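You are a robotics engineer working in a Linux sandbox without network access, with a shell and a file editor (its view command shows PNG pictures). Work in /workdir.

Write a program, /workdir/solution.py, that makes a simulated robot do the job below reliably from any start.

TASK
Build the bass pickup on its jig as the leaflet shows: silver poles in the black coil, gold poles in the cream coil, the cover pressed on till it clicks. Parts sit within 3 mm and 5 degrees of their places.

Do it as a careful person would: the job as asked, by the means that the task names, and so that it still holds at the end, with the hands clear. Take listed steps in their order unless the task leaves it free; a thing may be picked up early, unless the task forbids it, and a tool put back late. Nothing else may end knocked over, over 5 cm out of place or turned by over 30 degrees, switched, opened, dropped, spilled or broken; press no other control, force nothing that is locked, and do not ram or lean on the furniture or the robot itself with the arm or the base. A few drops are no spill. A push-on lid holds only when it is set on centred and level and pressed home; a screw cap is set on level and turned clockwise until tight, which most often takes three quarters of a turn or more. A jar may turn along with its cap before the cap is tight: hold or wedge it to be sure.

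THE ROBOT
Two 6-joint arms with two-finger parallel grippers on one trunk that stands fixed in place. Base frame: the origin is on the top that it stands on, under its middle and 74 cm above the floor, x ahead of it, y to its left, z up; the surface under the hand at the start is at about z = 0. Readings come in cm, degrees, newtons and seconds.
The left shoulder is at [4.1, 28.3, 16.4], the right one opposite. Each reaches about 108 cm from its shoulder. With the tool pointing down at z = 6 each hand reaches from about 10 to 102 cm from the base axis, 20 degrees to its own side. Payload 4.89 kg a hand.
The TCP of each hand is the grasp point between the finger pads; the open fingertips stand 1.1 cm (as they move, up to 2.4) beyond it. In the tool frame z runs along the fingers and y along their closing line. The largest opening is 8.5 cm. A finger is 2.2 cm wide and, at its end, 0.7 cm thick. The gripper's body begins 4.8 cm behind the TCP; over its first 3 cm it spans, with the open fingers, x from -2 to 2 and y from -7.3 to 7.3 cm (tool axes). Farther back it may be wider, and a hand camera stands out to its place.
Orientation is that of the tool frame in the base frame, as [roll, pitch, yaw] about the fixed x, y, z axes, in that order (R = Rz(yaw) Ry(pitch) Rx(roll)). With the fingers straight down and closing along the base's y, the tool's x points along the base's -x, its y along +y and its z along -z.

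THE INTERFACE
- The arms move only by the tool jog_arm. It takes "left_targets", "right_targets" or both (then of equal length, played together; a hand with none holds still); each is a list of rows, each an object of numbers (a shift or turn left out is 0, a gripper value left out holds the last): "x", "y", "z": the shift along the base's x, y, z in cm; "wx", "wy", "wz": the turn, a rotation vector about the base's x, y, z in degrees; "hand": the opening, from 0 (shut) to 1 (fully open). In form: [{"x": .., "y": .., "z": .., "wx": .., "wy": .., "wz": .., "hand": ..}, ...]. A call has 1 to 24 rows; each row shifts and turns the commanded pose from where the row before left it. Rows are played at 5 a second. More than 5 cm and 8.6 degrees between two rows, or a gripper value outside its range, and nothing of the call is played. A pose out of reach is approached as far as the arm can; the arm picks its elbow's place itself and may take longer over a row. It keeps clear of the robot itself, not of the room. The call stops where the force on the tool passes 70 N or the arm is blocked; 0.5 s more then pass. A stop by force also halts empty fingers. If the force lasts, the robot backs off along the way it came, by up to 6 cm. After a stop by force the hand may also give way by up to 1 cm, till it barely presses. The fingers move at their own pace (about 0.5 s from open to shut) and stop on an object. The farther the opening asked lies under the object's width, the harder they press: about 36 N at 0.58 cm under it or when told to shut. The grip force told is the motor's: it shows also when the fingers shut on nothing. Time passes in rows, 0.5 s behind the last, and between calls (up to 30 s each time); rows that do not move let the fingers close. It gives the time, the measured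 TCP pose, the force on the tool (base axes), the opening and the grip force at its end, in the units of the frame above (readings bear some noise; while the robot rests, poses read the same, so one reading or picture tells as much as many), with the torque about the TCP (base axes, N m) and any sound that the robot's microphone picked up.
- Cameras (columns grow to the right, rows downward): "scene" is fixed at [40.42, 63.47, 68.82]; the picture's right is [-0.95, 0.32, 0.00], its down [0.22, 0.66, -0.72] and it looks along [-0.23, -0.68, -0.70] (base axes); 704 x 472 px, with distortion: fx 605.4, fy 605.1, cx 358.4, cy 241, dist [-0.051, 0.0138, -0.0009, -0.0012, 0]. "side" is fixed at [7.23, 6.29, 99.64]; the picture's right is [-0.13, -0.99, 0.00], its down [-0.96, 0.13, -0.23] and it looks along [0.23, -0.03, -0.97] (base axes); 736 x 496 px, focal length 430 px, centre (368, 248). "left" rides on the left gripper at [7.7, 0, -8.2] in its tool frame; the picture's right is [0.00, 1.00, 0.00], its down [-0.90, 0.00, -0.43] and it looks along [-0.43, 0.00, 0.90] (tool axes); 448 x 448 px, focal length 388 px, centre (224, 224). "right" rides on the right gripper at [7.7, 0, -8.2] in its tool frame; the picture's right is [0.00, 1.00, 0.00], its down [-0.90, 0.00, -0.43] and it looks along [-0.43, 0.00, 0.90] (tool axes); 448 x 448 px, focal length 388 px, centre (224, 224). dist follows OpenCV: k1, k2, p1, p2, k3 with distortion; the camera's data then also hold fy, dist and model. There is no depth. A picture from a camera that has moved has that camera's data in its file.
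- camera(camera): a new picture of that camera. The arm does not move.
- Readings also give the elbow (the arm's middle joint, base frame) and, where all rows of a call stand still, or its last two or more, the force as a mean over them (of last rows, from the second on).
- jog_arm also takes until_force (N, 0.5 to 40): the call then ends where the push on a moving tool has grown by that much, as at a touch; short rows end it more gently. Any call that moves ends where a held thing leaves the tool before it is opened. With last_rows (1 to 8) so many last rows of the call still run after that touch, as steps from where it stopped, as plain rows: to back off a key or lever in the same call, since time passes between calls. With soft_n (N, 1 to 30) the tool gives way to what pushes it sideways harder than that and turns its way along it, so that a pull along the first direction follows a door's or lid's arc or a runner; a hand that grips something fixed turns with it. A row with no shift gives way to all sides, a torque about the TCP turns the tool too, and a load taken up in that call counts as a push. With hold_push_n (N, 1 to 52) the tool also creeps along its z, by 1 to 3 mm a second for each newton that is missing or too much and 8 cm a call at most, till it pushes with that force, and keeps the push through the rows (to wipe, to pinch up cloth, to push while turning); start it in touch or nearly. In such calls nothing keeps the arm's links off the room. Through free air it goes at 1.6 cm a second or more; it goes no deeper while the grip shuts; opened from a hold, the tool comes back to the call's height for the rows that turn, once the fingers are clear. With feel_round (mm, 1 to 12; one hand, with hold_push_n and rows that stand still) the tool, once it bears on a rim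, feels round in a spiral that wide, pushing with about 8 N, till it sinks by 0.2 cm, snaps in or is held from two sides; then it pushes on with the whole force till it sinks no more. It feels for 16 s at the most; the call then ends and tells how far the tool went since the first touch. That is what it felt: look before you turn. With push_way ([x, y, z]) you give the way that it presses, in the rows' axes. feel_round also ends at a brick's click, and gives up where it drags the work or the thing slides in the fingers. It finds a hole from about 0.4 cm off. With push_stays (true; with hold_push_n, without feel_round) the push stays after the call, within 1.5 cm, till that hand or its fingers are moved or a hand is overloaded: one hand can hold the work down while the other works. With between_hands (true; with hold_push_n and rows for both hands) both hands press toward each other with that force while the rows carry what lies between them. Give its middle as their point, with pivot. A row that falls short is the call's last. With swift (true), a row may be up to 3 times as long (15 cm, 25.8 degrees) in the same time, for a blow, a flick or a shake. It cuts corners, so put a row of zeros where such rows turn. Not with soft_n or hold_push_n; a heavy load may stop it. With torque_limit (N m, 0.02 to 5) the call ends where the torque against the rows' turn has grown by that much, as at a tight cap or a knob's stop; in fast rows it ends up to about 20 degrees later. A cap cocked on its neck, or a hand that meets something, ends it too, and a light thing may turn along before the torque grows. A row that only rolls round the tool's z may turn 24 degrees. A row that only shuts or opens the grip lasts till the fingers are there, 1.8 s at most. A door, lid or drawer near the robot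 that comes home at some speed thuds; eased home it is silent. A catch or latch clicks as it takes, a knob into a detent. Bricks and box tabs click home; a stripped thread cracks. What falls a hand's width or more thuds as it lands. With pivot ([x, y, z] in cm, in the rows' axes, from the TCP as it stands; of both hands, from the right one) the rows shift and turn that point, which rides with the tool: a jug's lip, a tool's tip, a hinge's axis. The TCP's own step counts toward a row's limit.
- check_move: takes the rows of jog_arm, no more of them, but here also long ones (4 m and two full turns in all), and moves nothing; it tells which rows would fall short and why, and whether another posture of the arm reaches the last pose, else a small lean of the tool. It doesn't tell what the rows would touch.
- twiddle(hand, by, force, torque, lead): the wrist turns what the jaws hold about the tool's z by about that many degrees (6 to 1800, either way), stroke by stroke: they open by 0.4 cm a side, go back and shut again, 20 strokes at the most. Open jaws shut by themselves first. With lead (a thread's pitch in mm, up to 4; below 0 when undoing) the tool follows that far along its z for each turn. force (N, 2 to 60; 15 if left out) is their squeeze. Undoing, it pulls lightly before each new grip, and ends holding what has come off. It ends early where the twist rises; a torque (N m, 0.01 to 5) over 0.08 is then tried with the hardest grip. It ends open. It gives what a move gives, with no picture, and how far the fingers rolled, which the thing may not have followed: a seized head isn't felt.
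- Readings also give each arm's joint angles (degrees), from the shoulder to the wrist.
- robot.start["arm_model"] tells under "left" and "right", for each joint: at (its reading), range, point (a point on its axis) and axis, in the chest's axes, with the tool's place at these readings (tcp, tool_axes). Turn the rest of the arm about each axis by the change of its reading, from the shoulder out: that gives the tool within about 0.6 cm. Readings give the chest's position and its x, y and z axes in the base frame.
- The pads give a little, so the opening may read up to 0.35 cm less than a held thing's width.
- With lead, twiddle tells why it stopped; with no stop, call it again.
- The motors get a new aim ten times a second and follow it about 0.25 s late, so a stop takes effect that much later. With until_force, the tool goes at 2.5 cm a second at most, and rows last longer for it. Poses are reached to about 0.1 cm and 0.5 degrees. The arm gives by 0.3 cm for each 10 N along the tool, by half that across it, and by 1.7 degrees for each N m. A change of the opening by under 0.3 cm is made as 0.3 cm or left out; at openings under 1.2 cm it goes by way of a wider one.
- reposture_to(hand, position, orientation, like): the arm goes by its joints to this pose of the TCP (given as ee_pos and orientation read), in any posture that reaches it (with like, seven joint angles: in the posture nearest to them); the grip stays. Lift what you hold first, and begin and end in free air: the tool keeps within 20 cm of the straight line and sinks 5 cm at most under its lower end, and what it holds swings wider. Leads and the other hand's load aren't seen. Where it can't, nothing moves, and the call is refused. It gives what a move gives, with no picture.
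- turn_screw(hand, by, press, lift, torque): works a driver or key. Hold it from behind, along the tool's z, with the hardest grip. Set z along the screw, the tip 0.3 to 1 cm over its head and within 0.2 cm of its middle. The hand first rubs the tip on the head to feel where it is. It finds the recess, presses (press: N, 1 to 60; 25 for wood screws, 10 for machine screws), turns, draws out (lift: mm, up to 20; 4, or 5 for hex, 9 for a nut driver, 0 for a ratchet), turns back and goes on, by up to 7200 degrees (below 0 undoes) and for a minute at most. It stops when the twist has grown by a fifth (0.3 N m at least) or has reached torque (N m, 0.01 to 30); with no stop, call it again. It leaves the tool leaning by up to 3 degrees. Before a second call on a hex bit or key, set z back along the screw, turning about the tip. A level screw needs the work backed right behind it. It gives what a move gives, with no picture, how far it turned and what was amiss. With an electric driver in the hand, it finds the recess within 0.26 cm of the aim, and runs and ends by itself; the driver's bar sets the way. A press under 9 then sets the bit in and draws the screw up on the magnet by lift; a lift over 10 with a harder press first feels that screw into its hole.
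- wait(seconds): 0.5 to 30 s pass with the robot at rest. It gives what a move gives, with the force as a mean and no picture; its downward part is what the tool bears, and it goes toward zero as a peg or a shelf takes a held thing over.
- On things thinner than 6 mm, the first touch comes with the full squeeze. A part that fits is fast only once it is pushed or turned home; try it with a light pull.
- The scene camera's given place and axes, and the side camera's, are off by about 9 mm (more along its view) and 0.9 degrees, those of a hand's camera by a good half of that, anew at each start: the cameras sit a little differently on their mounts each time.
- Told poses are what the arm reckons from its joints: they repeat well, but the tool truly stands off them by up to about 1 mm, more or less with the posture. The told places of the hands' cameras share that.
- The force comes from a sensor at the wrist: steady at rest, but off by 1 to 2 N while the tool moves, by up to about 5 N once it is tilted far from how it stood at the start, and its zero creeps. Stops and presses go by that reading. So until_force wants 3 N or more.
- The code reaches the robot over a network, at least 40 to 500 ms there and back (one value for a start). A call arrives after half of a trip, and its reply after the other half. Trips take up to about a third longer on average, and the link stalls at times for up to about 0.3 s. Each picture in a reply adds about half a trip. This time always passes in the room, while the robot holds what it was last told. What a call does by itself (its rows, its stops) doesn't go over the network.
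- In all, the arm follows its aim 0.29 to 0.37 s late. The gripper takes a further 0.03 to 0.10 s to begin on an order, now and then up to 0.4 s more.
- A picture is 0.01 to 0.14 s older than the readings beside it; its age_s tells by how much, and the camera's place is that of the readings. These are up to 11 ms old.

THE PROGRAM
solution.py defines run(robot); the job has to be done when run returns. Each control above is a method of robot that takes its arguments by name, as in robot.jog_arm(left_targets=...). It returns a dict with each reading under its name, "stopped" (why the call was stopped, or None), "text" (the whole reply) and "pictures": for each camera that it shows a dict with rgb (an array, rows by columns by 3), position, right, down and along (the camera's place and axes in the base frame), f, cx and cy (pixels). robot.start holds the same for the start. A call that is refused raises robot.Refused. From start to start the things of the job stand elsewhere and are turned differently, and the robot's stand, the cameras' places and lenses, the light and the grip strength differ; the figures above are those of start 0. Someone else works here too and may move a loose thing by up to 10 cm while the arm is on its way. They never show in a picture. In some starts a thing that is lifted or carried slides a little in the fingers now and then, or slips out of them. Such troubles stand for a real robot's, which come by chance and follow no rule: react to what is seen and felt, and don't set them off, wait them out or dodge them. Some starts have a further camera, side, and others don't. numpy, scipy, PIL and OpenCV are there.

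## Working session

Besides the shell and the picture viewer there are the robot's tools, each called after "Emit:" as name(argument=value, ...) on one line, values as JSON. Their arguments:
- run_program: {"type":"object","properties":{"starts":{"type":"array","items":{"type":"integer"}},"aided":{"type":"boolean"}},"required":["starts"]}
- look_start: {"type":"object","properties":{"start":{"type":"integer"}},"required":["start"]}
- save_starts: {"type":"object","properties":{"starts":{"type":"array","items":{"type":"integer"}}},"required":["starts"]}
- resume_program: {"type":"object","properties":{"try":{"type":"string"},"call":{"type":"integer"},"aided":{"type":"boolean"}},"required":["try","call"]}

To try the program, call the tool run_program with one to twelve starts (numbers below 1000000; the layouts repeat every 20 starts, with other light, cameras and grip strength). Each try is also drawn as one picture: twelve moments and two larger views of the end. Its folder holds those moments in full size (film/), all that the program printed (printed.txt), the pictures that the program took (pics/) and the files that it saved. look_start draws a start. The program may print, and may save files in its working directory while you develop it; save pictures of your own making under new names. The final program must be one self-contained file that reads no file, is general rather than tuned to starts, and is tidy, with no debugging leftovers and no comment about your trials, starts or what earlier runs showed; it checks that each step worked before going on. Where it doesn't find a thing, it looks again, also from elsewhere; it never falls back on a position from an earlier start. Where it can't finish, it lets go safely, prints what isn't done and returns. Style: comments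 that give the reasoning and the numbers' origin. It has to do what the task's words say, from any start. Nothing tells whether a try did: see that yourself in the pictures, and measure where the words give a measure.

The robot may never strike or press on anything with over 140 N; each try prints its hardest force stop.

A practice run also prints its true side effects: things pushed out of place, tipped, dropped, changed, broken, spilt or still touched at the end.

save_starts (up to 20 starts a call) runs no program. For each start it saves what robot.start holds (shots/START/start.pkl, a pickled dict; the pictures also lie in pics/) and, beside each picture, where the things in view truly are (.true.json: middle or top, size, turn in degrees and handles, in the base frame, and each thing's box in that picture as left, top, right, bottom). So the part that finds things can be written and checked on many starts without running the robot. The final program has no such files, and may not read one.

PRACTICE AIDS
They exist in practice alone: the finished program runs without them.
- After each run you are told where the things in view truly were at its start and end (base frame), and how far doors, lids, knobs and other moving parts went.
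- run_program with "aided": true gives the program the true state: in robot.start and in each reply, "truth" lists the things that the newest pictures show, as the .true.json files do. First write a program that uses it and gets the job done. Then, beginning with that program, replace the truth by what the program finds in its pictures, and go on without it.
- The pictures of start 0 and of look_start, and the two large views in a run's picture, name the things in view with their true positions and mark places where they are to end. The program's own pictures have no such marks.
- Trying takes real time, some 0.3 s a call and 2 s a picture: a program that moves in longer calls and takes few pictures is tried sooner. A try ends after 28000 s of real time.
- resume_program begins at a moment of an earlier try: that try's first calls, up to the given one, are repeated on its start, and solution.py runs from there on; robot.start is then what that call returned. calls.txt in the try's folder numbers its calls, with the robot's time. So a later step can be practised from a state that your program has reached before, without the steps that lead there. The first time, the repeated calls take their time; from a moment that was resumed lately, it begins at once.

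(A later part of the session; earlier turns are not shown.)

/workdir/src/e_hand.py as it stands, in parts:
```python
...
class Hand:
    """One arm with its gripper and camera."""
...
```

```bash
cd /workdir && cat src/g_handling.py src/h_job.py
```

```text
# ---------------------------------------------------------------- picking up and putting down

LIFT = 6.0                # parts are lifted this far: the finished pickup is 4.75 cm tall
SPARE, TIGHT = 1.2, 0.55  # the fingers open this much wider than the part, with room and without
POLE_TIP = 1.45           # the fingertips' height on a pole: a third of it is between the pads

# A way to take a thing: how unwelcome it is, the tool's pose in the thing's frame, the width that is
# gripped, and whether the part can go straight to its seat like this or has to be put down first.
Grip = collections.namedtuple("Grip", "cost pose width direct")


def grip_at(tip, yaw, lean, width):
    """The tool's pose that has the middle of the fingertips at this point."""
    return backed_off(tool_pose(tip, yaw, lean), tip_reach(width))


def upright_grips(step):
    """Off-centre, leaning and high grips cost more; the worst only serve to get a part out of a tight spot."""
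    if step.shape is POLE:
        return [Grip(0.012 * abs(lean), grip_at([0, 0, step.tip], yaw, lean, step.width), step.width, abs(lean) < 30)
                for yaw in range(0, 360, 15) for lean in (0, 12, -12, 24, -24, 34, -34)]
    grips = []
    for yaw, x, lean, rise in itertools.product((0, 180), range(-3, 4), (0, 10, -10, 20, -20, 32, -32, -45), (0, 0.6)):
        if step.tip + rise < step.top - 0.25:
            # Leaning lowers a corner of the 2.2 cm wide fingertip, so the tip is raised by as much.
            tip = [x, 0, step.tip + rise + 1.1 * abs(np.sin(np.radians(lean)))]
            direct = abs(x) <= 2 and abs(lean) <= 20
            cost = 0.1 * abs(x) + 0.03 * abs(lean) + rise + (not direct)
            grips.append(Grip(cost, grip_at(tip, yaw, lean, step.width), step.width, direct))
    return grips


def lying_grips(thing):
    """Grips for a part on its side. They are set out in a frame in its middle, with z up and x along it."""
    _, width, height = thing.shape.size
    if thing.shape is not POLE:
        lie = pose(z=height / 2, roll=-90 * np.sign(thing.pose[2, 1]))
        return [Grip(0.1 * abs(x) + 0.03 * abs(lean), lie @ grip_at([x, 0, max(width / 2 - 1.2, -0.2)], yaw, lean, height),
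                     height, False) for yaw in (0, 180) for x in range(-3, 4) for lean in (0, 15, -15)]
    grips = []
    for yaw, lean in itertools.product((0, 180), (0, 10, 20)):
        lie = pose(z=height / 2, roll=-90) @ pose(yaw=90 + yaw)
        # The pads' corners take a pole just short of its middle, which leaves an end free for the other hand.
        across = lie @ grip_at([-0.1, 0, -0.3], 0, -lean, POLE_WIDTH) @ pose(x=1.1)
        grips.append(Grip(0.01 * lean, across, POLE_WIDTH, False))
        # One that has rolled against something is first fetched from there by its ends.
        grips += [Grip(1.5 + 0.01 * lean, lie @ pose(yaw=90) @ grip_at([x, 0, -0.3], 0, -lean, height) @ pose(x=1.1),
                       height, False) for x in (0.35, 1.85 * (lean == 0))]
    return grips


def room_for(bench, tool, points, thing):
    """How far the points stay from other things, here and on the way in along the fingers and out upward."""
    swept = np.vstack([carry(T, points) for T in (tool, backed_off(tool, 3), backed_off(tool, LIFT), raised(tool, 3))])
    # The tall things are known less exactly.
    return min(distance_to(swept, bench.solids(tool, thing)), distance_to(swept, [tall.solid for tall in bench.tall]) - 0.5)


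def plan_grip(bench, thing, grips):
    """The hand, the grip, the opening to come with and the path to over the thing; or None."""
    options, middle = {hand: [] for hand in bench.hands}, thing.outside.mean(0, keepdims=True)
    for grip in grips:
        tool = thing.pose @ grip.pose
        hands = [hand for hand in bench.hands if hand.suits(tool)]
        if not hands or carry(tool, hand_skin(grip.width))[:, 2].min() < 0.03:
            continue
        if hidden(middle, carry(tool, CAMERA_AT), [tall.solid for tall in bench.tall]):
            continue
        for spare in SPARE, TIGHT:
            room = room_for(bench, tool, hand_skin(grip.width + spare), thing)
            if room > 0:
                cost = grip.cost + (SPARE - spare) / 2 - min(room, 0.6)
                cost += sum(abs(tool - T).max() < 0.4 for T in bench.failed_grips)
                for hand in hands:
                    # The far arm has to reach round the mast and the near arm's base.
                    bias = abs(hand.twist(tool)) / 1500 - 0.006 * hand.outward * tool[1, 3]
                    options[hand].append((cost + bias, grip, grip.width + spare))
                break
    for choices in options.values():
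        choices.sort(key=lambda option: option[0])
    for hand in sorted(filter(options.get, options), key=lambda hand: options[hand][0][0]):
        bench.make_way(hand, thing.pose)
        for _, grip, gap in options[hand][:40]:
            tool = thing.pose @ grip.pose
            path = bench.route(hand, backed_off(tool, LIFT), tool)
            if path:
                note("plan", hand.side, thing.name, thing.pose[:3, 3].round(1), "tilt %.0f cost %.2f" % (tilt_of(thing.pose), _), "lean %.0f" % (180 - tilt_of(tool)), round(gap - grip.width, 1), grip.direct)
                return hand, grip, gap, path
    note("no plan", thing.name, thing.pose[:3, 3].round(1), [len(o) for o in options.values()])
    return None


def see_close(bench, hand, thing, enough):
    """Measures a loose thing from just above, and returns the picture."""
    view, solids = hand.look(), bench.solids(thing.pose, thing) + [tall.solid for tall in bench.tall]
    if thing.views:
        T, _ = fit(thing.shape, thing.pose, thing.views + [view], FREE, solids)
        quality = fit(thing.shape, T, [view], FREE / 20, solids, reach=3)[1]
    else:
        T, quality = fit_close(thing.shape, thing.pose, [view], ROLLED if thing.lying else FLAT, solids)
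    note("close", thing.name, name_by_colour(thing.shape, T, [view], solids), round(quality, 2), step_of(inv(thing.pose) @ T), colour_at(carry(T, thing.shape.spots), [view], solids).round(2))
    if quality < enough:
        raise Setback(f"the {thing.name} isn't where it was")
    thing.pose = T
    return view


def pick_up(bench, wanted, thing, hand, grip, gap, path):
    """Lifts the thing. False where, from close by, it isn't the wanted part or needs another plan."""
    planned = thing.pose
    hand.move(*path, gap=gap)
    bench.failed_grips.append(planned @ grip.pose)  # until it has worked
    view = see_close(bench, hand, thing, 0.7)
    if not thing.lying:
        name = name_by_colour(thing.shape, thing.pose, [view])
        if not name:
            raise Setback(f"what looked like the {wanted} is something else")
        thing.name, thing.seen_close = name, True
    if not thing.lying and thing.name != wanted or apart(thing.pose, planned) > 0.8:
        bench.failed_grips.pop()
        return False
    tool = thing.pose @ grip.pose
    hand.move(backed_off(tool, 2.5))
    if hand.probe(2.5 * tool[:3, 2]):
        raise Setback(f"the fingers touched something beside the {thing.name}")
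    planned = thing.pose
    see_close(bench, hand, thing, 0.55)  # it may have been moved while the fingers came down
    if apart(thing.pose, planned) > 0.5:
        raise Setback(f"the {thing.name} has moved")
    hand.set_gap(0)
    note("gap", hand.gap, grip.width)
    if not -0.4 < hand.gap - grip.width < 0.2:  # the pads give by up to 0.35 cm
        raise Setback(f"the fingers missed the {thing.name}")
    # The jaws centre and square the part; they leave its place along and up the pads as it was.
    held, middle = inv(grip.pose), [0, 0, thing.shape.size[2] / 2]
    shift = carry(inv(hand.tool) @ thing.pose, middle) - carry(held, middle)
    hand.thing, hand.held = thing, shifted(held, shift * [1, 0, 1])
    bench.loose.remove(thing)
    bench.failed_grips.pop()
    hand.move(raised(tool, 1.0), raised(tool, LIFT), step=1.5)
    return True


def hand_over(bench, giver):
    """Passes a pole that was picked up lying to the other hand, which takes it by its free end."""
    taker, pole = bench.other(giver), giver.thing
    if giver.held[0, 2] > 0:  # its two ends are alike, so the free one can be called its top
        giver.held = giver.held @ pose(z=pole.shape.size[2], roll=180)
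    # The hands meet in a V over the middle of the bench, each with its camera on the outside.
    give = tool_pose([32, 0, 12], -90 * giver.outward, 45)
    outside = giver.held[2, :2]
    grip = grip_at([0, 0, POLE_TIP], np.degrees(np.arctan2(-outside[1], -outside[0])), 0, POLE_WIDTH)
    take = give @ giver.held @ grip
    for hand, goal in (giver, give), (taker, backed_off(take, 5)):
        if hand.swing:
            hand.swing_to(AHEAD)
        path = bench.route(hand, goal)
        if not path:
            raise Setback("the hands can't meet")
        hand.move(*path, gap=POLE_WIDTH + SPARE if hand is taker else None)
    taker.move(backed_off(take, 2))
    taker.probe(2 * take[:3, 2])
    taker.set_gap(0)
    note("taken", taker.gap, taker.force, step_of(inv(take) @ taker.tool))
    if abs(taker.gap - POLE_WIDTH) > 0.3:
        taker.let_go(SPARE)
        raise Setback("the other hand missed the pole")
    taker.thing, taker.held = pole, inv(taker.tool) @ giver.tool @ giver.held
    giver.let_go(SPARE)
    return taker


def put_down(bench, hand):
    """Sets what the hand holds on a free spot nearby, if it can upright or so nearly that it rights itself."""
    upright = inv(hand.held)
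    axis = np.cross(upright[:3, 2], -UP)
    lean = np.degrees(np.arcsin(min(np.linalg.norm(axis), 1)))
    # The hand can lean by 50 degrees. A pole must stand, the others fall on their faces from 60 degrees or more.
    # Failing that, the part is laid down as it was taken, where there is more room to take it again.
    tilts = [0, lean] if lean < 50 else [lean] if hand.thing.shape is POLE else [45, lean]
    points = np.vstack([hand_skin(round(hand.gap + SPARE, 1)), hand.outside])
    spots = sorted(grid(range(18, 42, 3), range(-30, 31, 3), 0), key=lambda spot: np.linalg.norm(spot[:2] - hand.tool[:2, 3]))
    for tilt in tilts:
        turned = nudge(np.r_[0, 0, 0, np.radians(tilt) * axis / (np.linalg.norm(axis) + 1e-9)]) @ upright
        lowest = carry(turned, points)[:, 2].min()
        if carry(turned @ hand.held, hand.thing.shape.skin)[:, 2].min() - lowest > 0.6 and tilt < lean:
            continue  # the hand would touch down long before the part
        first = yaw_of(hand.tool @ FINGERS_DOWN) - yaw_of(turned @ FINGERS_DOWN)
        tools = (pose(*spot - lowest * UP, first + yaw) @ turned for spot in spots for yaw in (0, 60, -60, 120, -120, 180))
        roomy = (tool for tool in tools if hand.suits(tool) and room_for(bench, tool, points, hand.thing) > 2.0)
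        for tool in itertools.islice(roomy, 25):
            bench.make_way(hand, tool)
            path = bench.route(hand, raised(tool, 1.2), tool)
            if path:
                note("put down", hand.thing.name, tilt, lean, tool[:3, 3].round(1))
                hand.move(*path)
                hand.probe(-1.4 * UP)
                return hand.let_go(SPARE)
    raise Unfinished(f"there is no room to put the {hand.thing.name} down")


def get_clear(bench, hand):
    """After a setback: empties the hand and lifts it off the work."""
    if hand.thing:
        hand.move(raised(hand.aim, 3), step=1.0)
        put_down(bench, hand)
    elif carry(hand.tool, hand.outside)[:, 2].min() < LIFT:
        hand.let_go(0.5)


# ---------------------------------------------------------------- the job

# One step of the leaflet.
#   base, seat:      the index of the built thing that takes the part, and the part's place on that
#   width, tip, top: the part is gripped across this width, with the fingertips this high on a side that ends at top
#   mouth, floor:    how far over the seat the part can first catch on something, and the fingers
#   slack:           a part that bears on something within this of its depth is in, one that is higher has caught
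Step = collections.namedtuple("Step", "name shape base seat width tip top mouth floor slack")

STEPS = [
    # The plate is too thin to pinch off the bench, so it is taken by its two rails.
    Step("plate", PLATE, 0, pose(z=JIG_TOP), 4.5, 0.28, RAIL_TOP, JIG_PIN_TOP - JIG_TOP, 0, 0.3),
    # The magnet lies between stops that are 0.24 cm high.
    Step("magnet", MAGNET, 1, pose(z=PLATE_TOP), 1.2, 0.18, 0.6, 0.24, 0, 0.13),
    Step("black coil", COIL, 1, pose(y=ROW_Y, z=RAIL_TOP), 2.3, 0.15, 1.3, PLATE_PIN_TOP - RAIL_TOP, 0, 0.3),
    # No finger fits between the coils: the second is held by its top, started on its pins and let go.
    Step("cream coil", COIL, 1, pose(y=-ROW_Y, z=RAIL_TOP), 2.3, 0.9, 1.3, 1.3, 1.3, 0.15),
    # A pole stands on the plate, 1.9 cm under the coil's top, where the fingers must stop.
    *(Step(name, POLE, base, pose(x=x, z=PLATE_TOP - RAIL_TOP), POLE_WIDTH, POLE_TIP, 2.2, 1.9, 1.9, 0.3)
      for name, base in (("silver pole", 3), ("gold pole", 4)) for x in HOLES_X),
    # The cover first bears on its catches, 0.17 cm over home.
    Step("cover", COVER, 1, pose(z=PLATE_TOP), 5.38, 1.0, 2.15, 2.2, 0, 0.4),
]

BUILT = np.array([0.3, 0.3, 0.002, 1e-4, 1e-4, 0.02])  # leeway of a part that sits in its seat


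def choose(bench, step):
    """The loose thing to try next; a fallen one first, as it may be in the way.

    From afar a pole's colour can deceive, so any pole may be worth a close look.
    """
    for shift in 0.0, 4.0, None:
        things = [thing for thing in bench.loose if thing.tries < 5
                  and (thing.name == step.name or thing.shape is step.shape is POLE and not thing.seen_close)]
        if things:
            return min(things, key=lambda thing: (thing.tries // 2, not thing.lying, thing.name != step.name))
        if shift is not None:
            bench.survey(step, shift)
    raise Unfinished(f"no {step.name} was found that can be taken")


def see_held(hand, view):
    """Measures how the part sits in the fingers.

    One picture tells little about depth, so the part is taken to be as deep in the fingers as before,
    unless the picture agrees clearly better with its having slid down and swung between the pads.
    """
    thing, guess = hand.thing, hand.tool @ hand.held
    # Only the larger parts have enough edges to tell a shift along the pads from one in depth.
    along = 0.03 if thing.shape in (POLE, MAGNET) else 0.3
    T, quality = fit_close(thing.shape, guess, [view], np.array([along, 0.3, 0.01, 0.03, 0.005, 0.03]), reach=4)
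    note("held", round(quality, 2), step_of(inv(guess) @ T))
    if thing.shape is not POLE:  # the holes behind a pole look too much like its rims to tell a slide by
        pads = hand.tool @ pose(z=1.5)
        fits = [fit(thing.shape, raised(pads @ pose(pitch=swing) @ inv(pads) @ guess, -drop), [view],
                    np.array([along, 0.3, 1.0, 0.03, 0.2, 0.03]), reach=6)
                for drop in (0, 0.3, 0.6, 0.9) for swing in (0, 8, -8, 16, -16)]
        slid, slid_quality = max(fits, key=lambda result: result[1])
        change = abs(step_of(inv(guess) @ slid))
        if slid_quality > quality + 0.1 and (change[:3].max() > 0.2 or change[4] > np.radians(4)):
            T, quality = slid, slid_quality
            note("slid", round(quality, 2), step_of(inv(guess) @ T))
    if quality < 0.5:
        raise Setback(f"the {thing.name} has shifted in the fingers")
    thing.pose, hand.held = T, inv(hand.tool) @ T


def see_seat(bench, step, view, thing):
    """The seat's pose in this picture: the jig is measured first, then the part that bears the seat."""
    jig, quality = fit(JIG, bench.jig.pose, [view], JIG_LEEWAY,
                       [other.solid for other in bench.built[1:] + [thing]], reach=6)
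    note("jig", round(quality, 2), step_of(inv(bench.jig.pose) @ jig))
    if quality > 0.6:
        shift = jig @ inv(bench.jig.pose)
        for other in bench.built:
            other.pose = shift @ other.pose
    base = bench.built[step.base]
    if step.base:
        solids = [other.solid for other in bench.built[1:] + [thing] if other is not base]
        T, quality = fit(base.shape, base.pose, [view], BUILT, solids, reach=4)
        note("base", round(quality, 2), step_of(inv(base.pose) @ T))
        if quality > 0.6:
            base.pose = T
    return base.pose @ step.seat


def line_up(bench, step, hand, turn, hover):
    """Lines the part up over its seat by sight. Returns the tool's pose with the part home."""
    for _ in range(3):
        view = hand.look()
        see_held(hand, view)
        seat = see_seat(bench, step, view, hand.thing) @ turn
        home = seat @ inv(hand.held)
        error = step_of(inv(seat) @ hand.thing.pose)
        note("error", error)
        # Part and seat are seen in one picture, so so small a rest can be made up blind.
        if np.linalg.norm(error[:2]) < 0.25 and np.linalg.norm(error[3:]) < 0.03:
            break
        hand.move(raised(home, hover))
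    return home


def press_to_click(hand, most):
    """Pushes down, 7 N harder each time, until the cover clicks or the push has grown by `most`."""
    unloaded = hand.force[2]
    for _ in range(6):
        if "snap" in hand.heard or hand.force[2] - unloaded > most:
            break
        hand.move(raised(hand.aim, -0.2))
        note("press", hand.force, hand.tool[2, 3].round(2), hand.heard)


def set_in(bench, step, hand):
    """Carries the part over its seat, lines it up there and sets it in by touch."""
    seat, hover = bench.built[step.base].pose @ step.seat, step.mouth + 0.7
    # Every part fits either way round; a pole's frame is turned so that the fingers close across the coil.
    if step.shape is POLE:
        hand.held = hand.held @ pose(yaw=yaw_of(inv(hand.held) @ FINGERS_DOWN))
    for turn in sorted((pose(), pose(yaw=180)), key=lambda T: abs(hand.twist(seat @ T @ inv(hand.held)))):
        tool = raised(seat @ turn @ inv(hand.held), hover)
        bench.make_way(hand, tool)
        path = bench.route(hand, raised(tool, max(0, LIFT - seat[2, 3] - hover)), tool)
        if path:
            break
    else:
        raise Setback(f"the {step.name} can't be brought to the jig in this grip")
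    hand.move(*path)
    if hand.probe((tool - hand.aim)[:3, 3]):
        raise Setback(f"something is in the {step.name}'s way")
    hand.heard = ""
    for _ in range(2):
        home = line_up(bench, step, hand, turn, hover)
        fingertips = carry(inv(hand.held), np.vstack([corners_of(pad) for pad in finger_boxes(step.width)[:2]]))
        depth = home[2, 3] + max(0, step.floor - fingertips[:, 2].min())
        hand.move(raised(home, hover))
        hand.lower(depth - 0.5)
        note("set", round(hand.tool[2, 3] - depth, 2), "let go", round(depth - home[2, 3], 2), hand.force)
        if hand.tool[2, 3] > depth + step.slack:
            hand.feel()
            hand.lower(depth - 0.5)
            note("felt", round(hand.tool[2, 3] - depth, 2), hand.force, step_of(inv(home) @ hand.tool))
        if hand.tool[2, 3] < depth + step.slack:
            if step.shape is COVER:
                press_to_click(hand, 20)  # harder, and it slides in the fingers
            hand.ease()
            return hand.let_go(TIGHT)
        hand.move(raised(hand.aim, home[2, 3] + hover - hand.tool[2, 3]), raised(home, hover), step=1.0)
    raise Setback(f"the {step.name} doesn't go in")


def bear_on(bench, hand, shape, seat):
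    """Bears with the shut fingertips on the middle of a part in its seat. Returns how high over home it is."""
    tools = [seat @ grip_at([0, 0, shape.size[2]], yaw, 0, 0) for yaw in (0, 180)]
    tool = min(tools, key=lambda tool: abs(hand.twist(tool)))
    path = bench.route(hand, raised(tool, 1.5), tool)
    if not path:
        raise Setback("the fingertips can't get to the seat")
    hand.move(*path, gap=0)
    hand.lower(tool[2, 3] - 0.8)
    note("bear", round(hand.tool[2, 3] - tool[2, 3], 2), hand.force)
    return hand.tool[2, 3] - tool[2, 3]


def is_seated(bench, step, hand, thing):
    """Whether the part that has left the hand sits in its seat."""
    hand.set_gap(FULL_GAP)
    views = [hand.look()]
    thing.pose = bench.built[step.base].pose @ step.seat
    thing.pose = seat = see_seat(bench, step, views[0], thing)
    solids = [other.solid for other in bench.built]
    if step.shape is POLE:
        leeway = np.array([0.02, 0.02, 1.0, 1e-4, 1e-4, 1e-4])  # the hole leaves it only its height to differ in
    else:
        leeway = FREE
        views += bench.views_from(hand, [viewpoint(seat[:3, 3], 19, yaw * hand.outward, 0) for yaw in (0, 30, -30)], 1)
    T, quality = fit_close(step.shape, seat, views, leeway, solids)
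    corners = corners_of(step.shape.boxes[0])
    off = abs(carry(T, corners) - carry(seat, corners)).max(0)
    there = quality > 0.6 and off[:2].max() < 0.3 and name_by_colour(step.shape, T, views, solids)
    note("seated?", step.name, there, round(quality, 2), off.round(2), step_of(inv(seat) @ T))
    if step.shape is COVER:
        if "snap" not in hand.heard and there and off[2] < 0.6:
            bear_on(bench, hand, COVER, seat)
            press_to_click(hand, 32)  # 40 N in all; a push fit takes up to 30
            hand.move(raised(hand.aim, 5))
        return "snap" in hand.heard
    if step.shape is POLE:
        # A pole's top stands 0.3 cm over its hole. Where it mirrors something dark, touch has to tell.
        if there and off[2] < 0.15 and colour_at(carry(T, POLE.spots), views)[0] > 0.4:
            return True
        height = bear_on(bench, hand, POLE, seat)
        hand.move(raised(hand.aim, 5))
        return abs(height) < 0.16
    thing.pose, _ = fit(step.shape, seat, views[:1], BUILT, solids, reach=4)
    return there and off[2] < 0.22  # the lowest thing to catch on is a magnet's stop


def attempt(bench, step, thing):
    """Tries to bring the thing to its seat, or to where it is easier to take. False if it was left alone."""
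    plan = plan_grip(bench, thing, lying_grips(thing) if thing.lying else upright_grips(step))
    thing.tries += 1 if plan else 2
    if not plan or not pick_up(bench, step.name, thing, *plan):
        return False
    hand, grip = plan[:2]
    if grip.direct:
        set_in(bench, step, hand)
    else:
        put_down(bench, hand_over(bench, hand) if thing.lying and grip.width == POLE_WIDTH else hand)
    return True


def went_in(bench, step, thing):
    """Sees what came of an attempt: whether the part sits in its seat, or else where it is now."""
    for hand in bench.hands:
        get_clear(bench, hand)
    near_seat = thing not in bench.loose and apart(thing.pose, bench.built[step.base].pose @ step.seat) < 3
    if near_seat and is_seated(bench, step, bench.working, thing):
        return True
    bench.look_round(thing.pose, step)
    return False


def do_step(bench, step):
    thing = None
    for _ in range(16):
        try:
            if thing and went_in(bench, step, thing):
                return bench.built.append(thing)
            thing = None
            thing = choose(bench, step)
            if not attempt(bench, step, thing):
                thing = None
        except Setback as setback:
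            print(f"Setback: {setback}.")
            note("SETBACK", setback)
    raise Unfinished(f"the {step.name} couldn't be put in place")


def run(robot):
    bench = Bench(robot)
    try:
        bench.get_ready()
        plates = [thing.pose for thing in bench.loose if thing.shape is PLATE]
        for step in STEPS:
            note("=====", step.name)
            do_step(bench, step)
            if plates:
                bench.look_round(plates.pop())  # the plate may have hidden other things
        print("The pickup is built and its cover has clicked.")
    except (Unfinished, Setback, robot.Refused) as reason:
        undone = dict.fromkeys(step.name for step in STEPS[max(len(bench.built) - 1, 0):])
        print(f"Stopped: {reason}. Not done: {', '.join(undone)}.")
    for hand in bench.hands:
        try:
            get_clear(bench, hand)
            bench.park(hand)
        except (Unfinished, Setback, robot.Refused) as reason:
            print(f"The {hand.side} hand isn't clear: {reason}.")
```

```bash
cd /workdir && cat dev/debug.py dev/cfg.py dev/drops.py dev/build.sh dev/ed.py dev/show.py
```

```text
# ======================= development only
import pickle, time
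_log = open("notes.txt", "w")
_shots = []
def note(*a):
    out = []
    for x in a:
        if isinstance(x, np.ndarray) and x.shape == (6,):
            x = "[%.2f %.2f %.2f | %.1f %.1f %.1f]" % (*x[:3], *np.degrees(x[3:]))
        out.append(str(x))
    print("#%d" % (len(_shots) - 1), *out, file=_log, flush=True)
_look = Hand.look
def _look2(self):
    r = self.robot.camera(camera=self.side)
    v = View(r["pictures"][self.side], self.lens, self.tool, self.gap)
    v.number = len(_shots)
    _shots.append(dict(side=self.side, pic=r["pictures"][self.side], tool=self.tool, gap=self.gap, truth=r.get("truth"), lens=self.lens, fits=[]))
    return v
Hand.look = _look2
_fit = fit
def fit(shape, guess, views, leeway, solids=(), reach=10, lens=None):
    T, q = _fit(shape, guess, views, leeway, solids, reach, lens)
    if not lens and len(_shots[views[-1].number]["fits"]) < 12:
        name = [k for k, s in globals().items() if s is shape][0]
        _shots[views[-1].number]["fits"].append(dict(shape=name, guess=guess, T=T, q=q, leeway=leeway, solids=list(solids)))
    return T, q
_run = run
def run(robot):
    try:
        _run(robot)
    except Unfinished as e:
        print("UNFINISHED", e)
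    finally:
        for s in _shots:
            s["lens"] = dict(vars(s["lens"]))
        pickle.dump(_shots, open("shots.pkl", "wb"))
        print("pictures", len(_shots), "cpu", round(time.process_time()))

_calls = open("moves.txt", "w")
_jog = Hand.jog
def _jog2(self, rows, **o):
    want = rows[-1][1]
    try:
        r = _jog(self, rows, **o)
    except Setback:
        print("#%d SLIP" % (len(_shots) - 1), self.tool[:3, 3].round(2), self.gap, self.reply["stopped"], self.reply.get("heard"), file=_calls, flush=True)
        raise
    d = self.tool[:3, 3] - want[:3, 3]
    print("#%d t%.1f" % (len(_shots) - 1, self.reply["t"]), self.side[0], len(rows), o, "at", self.tool[:3, 3].round(2), "yaw %.0f tw %.0f/%.0f" % (yaw_of(self.tool @ FINGERS_DOWN), self.twist(self.tool), self.reply[self.side + "_joint angles"][6]), "off", d.round(2), np.degrees(step_of(self.tool @ inv(want))[3:]).round(1), "gap", self.gap, "F", self.force, r and r[:200], [l for l in self.reply["text"].split("\n") if any(k in l for k in ("sound", "click", "short", "thud", "heard"))], file=_calls, flush=True)
    return r
Hand.jog = _jog2
def _can(self, path):
    rows = [row for row, _ in self.rows(path, 18.0, 45.0)]
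    if not 0 < len(rows) <= 24: return not rows
    t = self.robot.check_move(**{self.side + "_targets": rows})["text"]
    ok = "every row is in reach" in t
    if not ok: print("CHECK", self.side, len(rows), path[-1][:3, 3].round(1), "yaw %.0f tilt %.0f tw %.0f" % (yaw_of(path[-1] @ FINGERS_DOWN), tilt_of(path[-1] @ FINGERS_DOWN), self.twist(path[-1])), t[:500].replace("\n", " "), file=_calls, flush=True)
    return ok
Hand.can_follow = _can

# watchdog
_count = [0]
_read = Hand.read
def _read2(self, reply):
    _count[0] += 1
    if _count[0] > WATCHDOG: raise RuntimeError("watchdog")
    _read(self, reply)
Hand.read = _read2
WATCHDOG = 1000
DROPS={"pole":0.5}; MOST_DROPS=3; SEED=0; NEAREST=0

# injected drops: DROPS maps a part's name to the chance that a carry of it ends in a drop
_move = Hand.move
_rng = None
_left = [MOST_DROPS]
def _move2(self, *path, step=4.0, gap=None):
    global _rng
    import sys
    if _rng is None: _rng = np.random.default_rng(int(abs(self.robot.start["left_ee_pos"][0]) * 1000) + SEED)
    if self.thing and sys._getframe(1).f_code.co_name == "set_in" and len(path) > 2 and _left[0] and _rng.random() < DROPS.get(self.thing.name.split()[-1], 0):
        _left[0] -= 1
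        rows = self.rows(path, 2.5, 8.0)
        far = [k for k, (_, T) in enumerate(rows) if apart(T, rows[-1][1]) >= NEAREST] or [0]
        rows = rows[:_rng.choice(far) + 1]
        rows[-1][0]["hand"] = min((self.gap + 1) / FULL_GAP, 1)
        thing, self.thing = self.thing, None
        self.jog(rows + [({}, rows[-1][1])])
        self.set_gap(0)
        self.thing = thing
        note("DROP", thing.name, self.tool[:3, 3].round(1))
        raise Setback(f"the {self.lose().name} was dropped on purpose")
    return _move(self, *path, step=step, gap=gap)
Hand.move = _move2
#!/bin/bash
cd /workdir; cat src/*.py "$@" > solution.py; cat src/*.py > dev/sol.py; python3 -m py_compile solution.py
def sub(p, a, b):
    p='/workdir/src/'+p if '/' not in p else p
    s=open(p).read(); assert s.count(a)==1, (p, a[:60], s.count(a)); open(p,'w').write(s.replace(a,b))
def cut(p, a, b, new):
    """replace from marker a up to (not including) marker b"""
    p='/workdir/src/'+p
    s=open(p).read(); i=s.index(a); j=s.index(b,i) if b else len(s); open(p,'w').write(s[:i]+new+s[j:])
# usage: show.py run out cols scale idx[:x,y,half] ...   draws the last fit of each shape
import sys, pickle, numpy as np, cv2
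sys.path.insert(0,'/workdir/dev')
import sol
from sol import *
from mont import mont
sol.POLE_ENDS=sol.POLE_FACE
def views_of(run):
    S=pickle.load(open(f'/workdir/runs/{run}/shots.pkl','rb'))
    for s in S:
        l=Lens(s['pic'],s['tool'])
        if isinstance(s['lens'],dict): vars(l).update(s['lens'])
        else: l.error,l.balance=s['lens']
        s['view']=View(s['pic'],l,s['tool'],s['gap'])
    return S
def overlay(s, fits, sc=1.0, crop=None, draw=True):
    v=s['view']; im=np.ascontiguousarray(s['pic']['rgb'][:,:,::-1])
    off=np.zeros(2); size=int(448*sc)
    if crop is not None:
        off=np.array(crop[:2])-crop[2]; sc=size/(2*crop[2])
    M=np.array([[sc,0,-off[0]*sc],[0,sc,-off[1]*sc]])
    im=cv2.warpAffine(im,M,(size,size),flags=cv2.INTER_CUBIC)
    im=(255*(im/255.)**0.75).astype(np.uint8)
    for f in fits if draw else []:
        pts,n,o,found=find_edges(v,getattr(sol,f['shape']),f['T'],f['solids'],2)
        if not len(pts): continue
        for p,ok in zip((v.project(carry(f['T'],pts))-off)*sc,found&(abs(o)<1)):
            cv2.circle(im,tuple(np.round(p*16).astype(int).tolist()),18,(255,255,0) if ok else (255,0,255),-1,cv2.LINE_AA,4)
    return np.ascontiguousarray(im[::-1,::-1])
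if __name__=='__main__':
    run,out,cols,sc=sys.argv[1],sys.argv[2],int(sys.argv[3]),float(sys.argv[4])
    S=views_of(run); ims=[]
    for a in sys.argv[5:]:
        draw=not a.endswith('n'); a=a.rstrip('n')
        i,*c=a.split(':'); s=S[int(i)]
        fits=list({f['shape']:f for f in s['fits']}.values())
        crop=None
        if c and ',' in c[0]: crop=[float(x) for x in c[0].split(',')]
        elif c:
            f=s['fits'][int(c[1]) if len(c)>1 else 0]
            crop=[*s['view'].project(carry(f['T'],[0,0,.6])),float(c[0])]
        im=overlay(s,fits,sc,crop,draw)
        cv2.putText(im,i+' '+' '.join('%s %.2f'%(f['shape'][:3],f['q']) for f in fits),(4,14),0,0.5,(255,255,255),1)
        ims.append(im)
    mont(ims,cols,out)
```

```bash
cd /workdir && cat >> dev/debug.py <<'EOF'
_checks = [0]
_can1 = Hand.can_follow
def _can2(self, path):
    _checks[0] += 1
    if _checks[0] > 1500: raise RuntimeError("watchdog checks")
    return _can1(self, path)
Hand.can_follow = _can2
EOF
echo 'DROPS={"pole":0.5}; MOST_DROPS=2; SEED=0; NEAREST=4' > dev/cfg.py; bash dev/build.sh dev/debug.py dev/cfg.py dev/drops.py
```

```text
(no output)
```

Emit:
run_program(starts=[0,11,12,13,18,3], aided=true)

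```text
start 0: the program ran to its end; ended at 1010 s after 600 calls; force stops 0; side effects: none; picture: runs/014_start0/film.png
truly, at the start (base frame, cm): base plate middle [33.7, 19.0, 1.8], turned 66.0 degrees; bar magnet middle [36.1, 21.3, 1.3], turned -70.0 degrees; black coil middle [8.7, 14.9, 0.7], turned 49.0 degrees; silver pole piece middle [16.4, 2.9, 1.1], turned -62.0 degrees; silver pole piece middle [19.6, 7.0, 1.1], turned -111.0 degrees; silver pole piece middle [15.5, -21.6, 1.1], turned -122.0 degrees; silver pole piece middle [37.3, -2.2, 1.1], turned 87.0 degrees; cream coil middle [37.0, -15.4, 0.7], turned -36.0 degrees; gold pole piece middle [40.8, -24.0, 1.1], turned -154.0 degrees; gold pole piece middle [34.6, 7.8, 1.1], turned -22.0 degrees; gold pole piece middle [43.1, 9.5, 1.1], turned 159.0 degrees; gold pole piece middle [31.6, -7.2, 1.1], turned -95.0 degrees; bass cover middle [7.5, -21.3, 1.1], turned 154.0 degrees; leaflet middle [56.2, 2.3, 13.3], turned -93.0 degrees; magnet rest middle [36.0, 21.2, 0.5], turned -70.0 degrees; knurled nut middle [30.3, 41.5, 1.8], turned -90.0 degrees
truly, at the end (base frame, cm): base plate middle [24.8, 3.0, 3.2], turned -90.0 degrees; black coil middle [23.5, 3.0, 3.9], turned 90.0 degrees; silver pole piece middle [23.5, 5.9, 3.7], turned 76.0 degrees; silver pole piece middle [23.5, 0.2, 3.7], turned 161.0 degrees; silver pole piece middle [23.6, 2.1, 3.7], turned -65.0 degrees; silver pole piece middle [23.5, 4.0, 3.7], turned 143.0 degrees; cream coil middle [25.9, 3.0, 3.9], turned 90.0 degrees; gold pole piece middle [25.9, 0.2, 3.7], turned -65.0 degrees; gold pole piece middle [25.9, 2.1, 3.7], turned -75.0 degrees; gold pole piece middle [26.0, 5.9,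 3.7], turned 101.0 degrees; gold pole piece middle [25.9, 4.0, 3.7], turned -121.0 degrees; bass cover middle [24.8, 3.0, 3.7], turned 90.0 degrees; control knob middle [42.8, 50.3, 1.0], turned -90.0 degrees; control knob middle [42.8, 55.9, 1.0], turned -90.0 degrees; pickup cover middle [34.3, 50.3, 0.9], turned -86.0 degrees; knurled nut middle [30.3, 41.5, 1.8], turned -90.0 degrees
Setback: the plate slipped out.
Setback: the cream coil slipped out.
Setback: the silver pole was dropped on purpose.
Setback: the fallen pole isn't where it was.
Setback: the silver pole was dropped on purpose.
The pickup is built and its cover has clicked.
pictures 121 cpu 69

start 11: the program ran to its end; ended at 1124 s after 628 calls; force stops 0; side effects: none; picture: runs/014_start11/film.png
truly, at the start (base frame, cm): base plate middle [28.9, 21.4, 0.8], turned -44.0 degrees; bar magnet middle [32.1, 13.5, 1.3], turned -90.0 degrees; black coil middle [43.1, 25.4, 0.7], turned -56.0 degrees; silver pole piece middle [18.8, -17.1, 1.1], turned 87.0 degrees; silver pole piece middle [38.6, -1.5, 1.1], turned -64.0 degrees; silver pole piece middle [41.3, -5.3, 1.1], turned -12.0 degrees; silver pole piece middle [42.9, -2.4, 1.1], turned 17.0 degrees; cream coil middle [42.0, -13.1, 0.7], turned 171.0 degrees; gold pole piece middle [10.0, 8.4, 1.1], turned -168.0 degrees; gold pole piece middle [42.9, -19.5, 1.1], turned -2.0 degrees; gold pole piece middle [27.9, -31.0, 1.1], turned 84.0 degrees; gold pole piece middle [22.2, -21.4, 1.1], turned 82.0 degrees; bass cover middle [15.7, -7.7, 1.1], turned 159.0 degrees; leaflet middle [61.4, -9.3, 13.3], turned -95.0 degrees; magnet rest middle [32.1, 13.5, 0.5], turned -90.0 degrees; switch tip middle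 [39.3, 36.5, 1.6], turned -90.0 degrees
truly, at the end (base frame, cm): base plate middle [29.8, -2.0, 3.2], turned -90.0 degrees; bar magnet middle [29.8, -2.1, 2.9], turned -90.0 degrees; black coil middle [28.6, -2.1, 3.9], turned -90.0 degrees; silver pole piece middle [28.6, 0.8, 3.7], turned 146.0 degrees; silver pole piece middle [28.6, -1.1, 3.7], turned -6.0 degrees; silver pole piece middle [28.6, -3.0, 3.7], turned 47.0 degrees; silver pole piece middle [28.6, -4.9, 3.7], turned 76.0 degrees; cream coil middle [31.0, -2.0, 3.9], turned -90.0 degrees; gold pole piece middle [31.0, -1.1, 3.7], turned -13.0 degrees; gold pole piece middle [29.3, -15.9, 2.4], turned 115.0 degrees; gold pole piece middle [31.0, -4.9, 3.7], turned 162.0 degrees; bass cover middle [15.7, -7.7, 1.1], turned 159.0 degrees; control knob middle [47.8, 45.3, 1.0], turned -90.0 degrees; pickup cover middle [39.3, 45.3, 0.9], turned -86.0 degrees; switch tip middle [39.3, 36.5, 1.6], turned -90.0 degrees; pickup cover middle [39.3, 50.9, 0.9], turned -89.0 degrees
Setback: the gold pole was dropped on purpose.
Setback: the gold pole was dropped on purpose.
Setback: the gold pole isn't where it was.
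Setback: the silver pole isn't where it was.
Setback: the fallen pole isn't where it was.
Stopped: no gold pole was found that can be taken. Not done: gold pole, cover.
pictures 145 cpu 80

start 12: the program ran to its end; ended at 996 s after 545 calls; force stops 0; side effects: none; picture: runs/014_start12/film.png
truly, at the start (base frame, cm): base plate middle [34.4, 29.1, 1.9], turned -122.0 degrees; bar magnet middle [31.7, 27.0, 1.3], turned -94.0 degrees; black coil middle [22.6, 31.6, 0.7], turned 12.0 degrees; silver pole piece middle [17.8, 23.7, 1.1], turned 12.0 degrees; silver pole piece middle [6.8, 7.6, 1.1], turned -18.0 degrees; silver pole piece middle [13.1, -2.7, 1.1], turned 173.0 degrees; silver pole piece middle [17.0, 1.3, 1.1], turned 100.0 degrees; cream coil middle [34.0, 0.7, 0.7], turned 70.0 degrees; gold pole piece middle [38.4, 18.4, 1.1], turned -55.0 degrees; gold pole piece middle [33.9, -10.4, 1.1], turned -145.0 degrees; gold pole piece middle [37.0, -13.8, 1.1], turned 87.0 degrees; gold pole piece middle [17.1, -1.6, 1.1], turned 46.0 degrees; bass cover middle [0.5, -11.2, 1.1], turned 3.0 degrees; control knob middle [42.8, 55.3, 1.0], turned -90.0 degrees; switch tip middle [34.3, 46.5, 1.6], turned -90.0 degrees; leaflet middle [54.7, 13.9, 13.3], turned -98.0 degrees
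truly, at the end (base frame, cm): base plate middle [24.8, 8.0, 3.2], turned 90.0 degrees; black coil middle [23.6, 8.0, 3.9], turned -90.0 degrees; silver pole piece middle [0.9, 6.7, 0.5], turned -82.0 degrees; silver pole piece middle [10.5, -1.7, 0.5], turned 73.0 degrees; silver pole piece middle [23.6, 5.2, 3.7], turned 71.0 degrees; cream coil middle [26.0, 8.0, 3.9], turned 90.0 degrees; gold pole piece middle [38.4, 18.4, 1.1], turned -55.0 degrees; gold pole piece middle [33.9, -10.4, 1.1], turned -145.0 degrees; gold pole piece middle [37.0, -13.8, 1.1], turned 87.0 degrees; gold pole piece middle [17.1, -1.6, 1.1], turned 46.0 degrees; bass cover middle [0.5, -11.2, 1.1], turned 3.0 degrees; switch tip middle [34.3, 46.5, 1.6], turned -90.0 degrees; control knob middle [42.8, 55.3, 1.0], turned -90.0 degrees; knurled nut middle [30.3, 46.5, 1.8], turned -90.0 degrees; peg board middle [28.3, 46.5, 1.0], turned -90.0 degrees; leaflet middle [54.7, 13.9, 13.3], turned -98.0 degrees
Setback: the magnet slipped out.
Setback: the fingers touched something beside the black coil.
Setback: the silver pole was dropped on purpose.
Setback: the fallen pole isn't where it was.
Setback: the silver pole was dropped on purpose.
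Setback: the silver pole isn't where it was.
Stopped: the silver pole couldn't be put in place. Not done: silver pole, gold pole, cover.
pictures 131 cpu 143

start 13: the program ran to its end; ended at 600 s after 406 calls; force stops 0; side effects: none; picture: runs/014_start13/film.png
truly, at the start (base frame, cm): base plate middle [42.4, 8.3, 2.1], turned -115.0 degrees; bar magnet middle [33.3, 17.1, 1.3], turned -76.0 degrees; black coil middle [38.5, 28.9, 0.7], turned 85.0 degrees; silver pole piece middle [33.5, -8.1, 1.1], turned 167.0 degrees; silver pole piece middle [42.0, -15.0, 1.1], turned -86.0 degrees; silver pole piece middle [48.2, -16.1, 1.1], turned 89.0 degrees; silver pole piece middle [39.9, -2.4, 1.1], turned 132.0 degrees; cream coil middle [40.9, 5.2, 0.7], turned -99.0 degrees; gold pole piece middle [19.9, 1.3, 1.1], turned 138.0 degrees; gold pole piece middle [20.4, -9.8, 1.1], turned -27.0 degrees; gold pole piece middle [22.7, 15.6, 1.1], turned 57.0 degrees; gold pole piece middle [43.3, -5.7, 1.1], turned -48.0 degrees; bass cover middle [36.3, -16.2, 1.1], turned -87.0 degrees; leaflet middle [61.5, -5.8, 13.3], turned -93.0 degrees; switch tip middle [39.3, 41.5, 1.6], turned -90.0 degrees; magnet rest middle [33.3, 17.1, 0.5], turned -76.0 degrees
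truly, at the end (base frame, cm): base plate middle [29.8, 3.0, 3.2], turned -90.0 degrees; bar magnet middle [29.8, 3.0, 2.9], turned -90.0 degrees; black coil middle [28.5, 3.1, 3.9], turned -90.0 degrees; silver pole piece middle [29.7, -6.0, 0.5], turned -112.0 degrees; silver pole piece middle [28.5, 0.2, 3.7], turned -14.0 degrees; silver pole piece middle [28.5, 4.0, 3.7], turned -14.0 degrees; silver pole piece middle [28.5, 2.1, 3.7], turned -167.0 degrees; cream coil middle [31.0, 3.0, 3.9], turned -90.0 degrees; gold pole piece middle [19.9, 1.3, 1.1], turned 138.0 degrees; gold pole piece middle [20.4, -9.8, 1.1], turned -27.0 degrees; gold pole piece middle [22.7, 15.6, 1.1], turned 57.0 degrees; gold pole piece middle [43.3, -5.7, 1.1], turned -48.0 degrees; bass cover middle [36.3, -16.2, 1.1], turned -87.0 degrees; switch tip middle [39.3, 41.5, 1.6], turned -90.0 degrees; control knob middle [47.8, 50.3, 1.0], turned -90.0 degrees; knurled nut middle [35.3, 41.5, 1.8], turned -90.0 degrees
Setback: the magnet slipped out.
Setback: the silver pole was dropped on purpose.
Setback: the silver pole was dropped on purpose.
Stopped: no silver pole was found that can be taken. Not done: silver pole, gold pole, cover.
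pictures 93 cpu 62

start 18: the program ran to its end; ended at 782 s after 433 calls; force stops 0; side effects: none; picture: runs/014_start18/film.png
truly, at the start (base frame, cm): base plate middle [32.7, 24.0, 0.8], turned 12.0 degrees; bar magnet middle [23.5, 15.9, 1.3], turned -98.0 degrees; black coil middle [2.0, 16.8, 0.7], turned 53.0 degrees; silver pole piece middle [7.9, -1.1, 1.1], turned 59.0 degrees; silver pole piece middle [27.8, -0.1, 1.1], turned -7.0 degrees; silver pole piece middle [29.7, -20.6, 1.1], turned 156.0 degrees; silver pole piece middle [35.9, -22.7, 1.1], turned -140.0 degrees; cream coil middle [36.0, 5.6, 0.7], turned 59.0 degrees; gold pole piece middle [-4.6, -12.2, 1.1], turned -104.0 degrees; gold pole piece middle [9.7, -10.5, 1.1], turned -155.0 degrees; gold pole piece middle [26.9, 8.0, 1.1], turned -88.0 degrees; bass cover middle [29.0, -9.9, 1.1], turned 82.0 degrees; leaflet middle [52.1, 1.7, 13.3], turned -87.0 degrees; magnet rest middle [23.5, 15.9, 0.5], turned -98.0 degrees; switch tip middle [29.3, 41.5, 1.6], turned -90.0 degrees; pole rack middle [18.3, -14.5, 0.7], turned -90.0 degrees
truly, at the end (base frame, cm): base plate middle [19.8, 3.0, 3.2], turned -90.0 degrees; bar magnet middle [19.8, 2.9, 2.9], turned -91.0 degrees; black coil middle [18.6, 2.9, 3.9], turned 90.0 degrees; silver pole piece middle [23.3, -11.0, 0.5], turned -164.0 degrees; cream coil middle [21.0, 3.0, 3.9], turned 90.0 degrees; gold pole piece middle [-4.6, -12.2, 1.1], turned -104.0 degrees; gold pole piece middle [9.7, -10.5, 1.1], turned -155.0 degrees; gold pole piece middle [11.0, 17.4, 1.1], turned 25.0 degrees; gold pole piece middle [26.9, 8.0, 1.1], turned -88.0 degrees; bass cover middle [29.0, -9.9, 1.1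], turned 82.0 degrees; control knob middle [37.8, 50.3, 1.0], turned -90.0 degrees; control knob middle [37.8, 55.9, 1.0], turned -90.0 degrees; switch tip middle [29.3, 41.5, 1.6], turned -90.0 degrees; pickup cover middle [29.3, 50.3, 0.9], turned -86.0 degrees; control knob middle [37.8, 61.5, 1.0], turned -90.0 degrees; knurled nut middle [25.3, 41.5, 1.8], turned -90.0 degrees
Setback: the silver pole was dropped on purpose.
Setback: the silver pole was dropped on purpose.
Stopped: no silver pole was found that can be taken. Not done: silver pole, gold pole, cover.
pictures 99 cpu 67

start 3: the program ran to its end; ended at 1052 s after 606 calls; force stops 0; side effects: none; picture: runs/014_start3/film.png
truly, at the start (base frame, cm): base plate middle [38.1, 15.3, 2.0], turned -12.0 degrees; bar magnet middle [35.9, 11.8, 1.3], turned -89.0 degrees; black coil middle [40.2, -1.1, 0.7], turned -106.0 degrees; silver pole piece middle [14.4, 6.1, 1.1], turned -41.0 degrees; silver pole piece middle [44.3, -29.2, 1.1], turned 67.0 degrees; silver pole piece middle [20.1, -9.7, 1.1], turned -137.0 degrees; silver pole piece middle [37.1, -23.6, 1.1], turned 137.0 degrees; cream coil middle [38.3, -12.8, 0.7], turned 84.0 degrees; gold pole piece middle [43.9, -9.7, 1.1], turned -34.0 degrees; gold pole piece middle [15.5, -5.9, 1.1], turned 89.0 degrees; gold pole piece middle [23.8, -9.8, 1.1], turned 45.0 degrees; gold pole piece middle [7.2, -9.8, 1.1], turned 131.0 degrees; bass cover middle [13.4, -19.8, 1.1], turned 103.0 degrees; leaflet middle [61.1, -4.8, 13.3], turned -91.0 degrees; magnet rest middle [35.9, 11.8, 0.5], turned -89.0 degrees; pole rack middle [28.3, -19.5, 0.7], turned -90.0 degrees
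truly, at the end (base frame, cm): base plate middle [29.8, -2.0, 3.2], turned -90.0 degrees; bar magnet middle [29.8, -2.0, 2.9], turned -90.0 degrees; black coil middle [28.6, -2.1, 3.9], turned -90.0 degrees; silver pole piece middle [13.5, 4.9, 0.5], turned -34.0 degrees; silver pole piece middle [28.6, -3.0, 3.7], turned 161.0 degrees; silver pole piece middle [28.7, -1.1, 3.7], turned -93.0 degrees; silver pole piece middle [28.6, -4.9, 3.7], turned -147.0 degrees; cream coil middle [31.1, -2.1, 3.9], turned -90.0 degrees; gold pole piece middle [43.9, -9.7, 1.1], turned -34.0 degrees; gold pole piece middle [15.5, -5.9, 1.1], turned 89.0 degrees; gold pole piece middle [23.8, -9.8, 1.1], turned 45.0 degrees; gold pole piece middle [7.2, -9.8, 1.1], turned 131.0 degrees; bass cover middle [13.4, -19.8, 1.1], turned 103.0 degrees; control knob middle [47.8, 45.3, 1.0], turned -90.0 degrees; switch tip middle [39.3, 36.5, 1.6], turned -90.0 degrees; knurled nut middle [35.3, 36.5, 1.8], turned -90.0 degrees
Setback: the cream coil slipped out.
Setback: the silver pole was dropped on purpose.
Setback: the silver pole isn't where it was.
Setback: the right arm stopped: it fell short.
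Setback: the silver pole isn't where it was.
Setback: the silver pole isn't where it was.
Setback: the silver pole isn't where it was.
Setback: the silver pole isn't where it was.
Setback: the silver pole isn't where it was.
Setback: the silver pole isn't where it was.
Setback: the silver pole isn't where it was.
Setback: the silver pole isn't where it was.
Stopped: the silver pole couldn't be put in place. Not done: silver pole, gold pole, cover.
pictures 141 cpu 95
```

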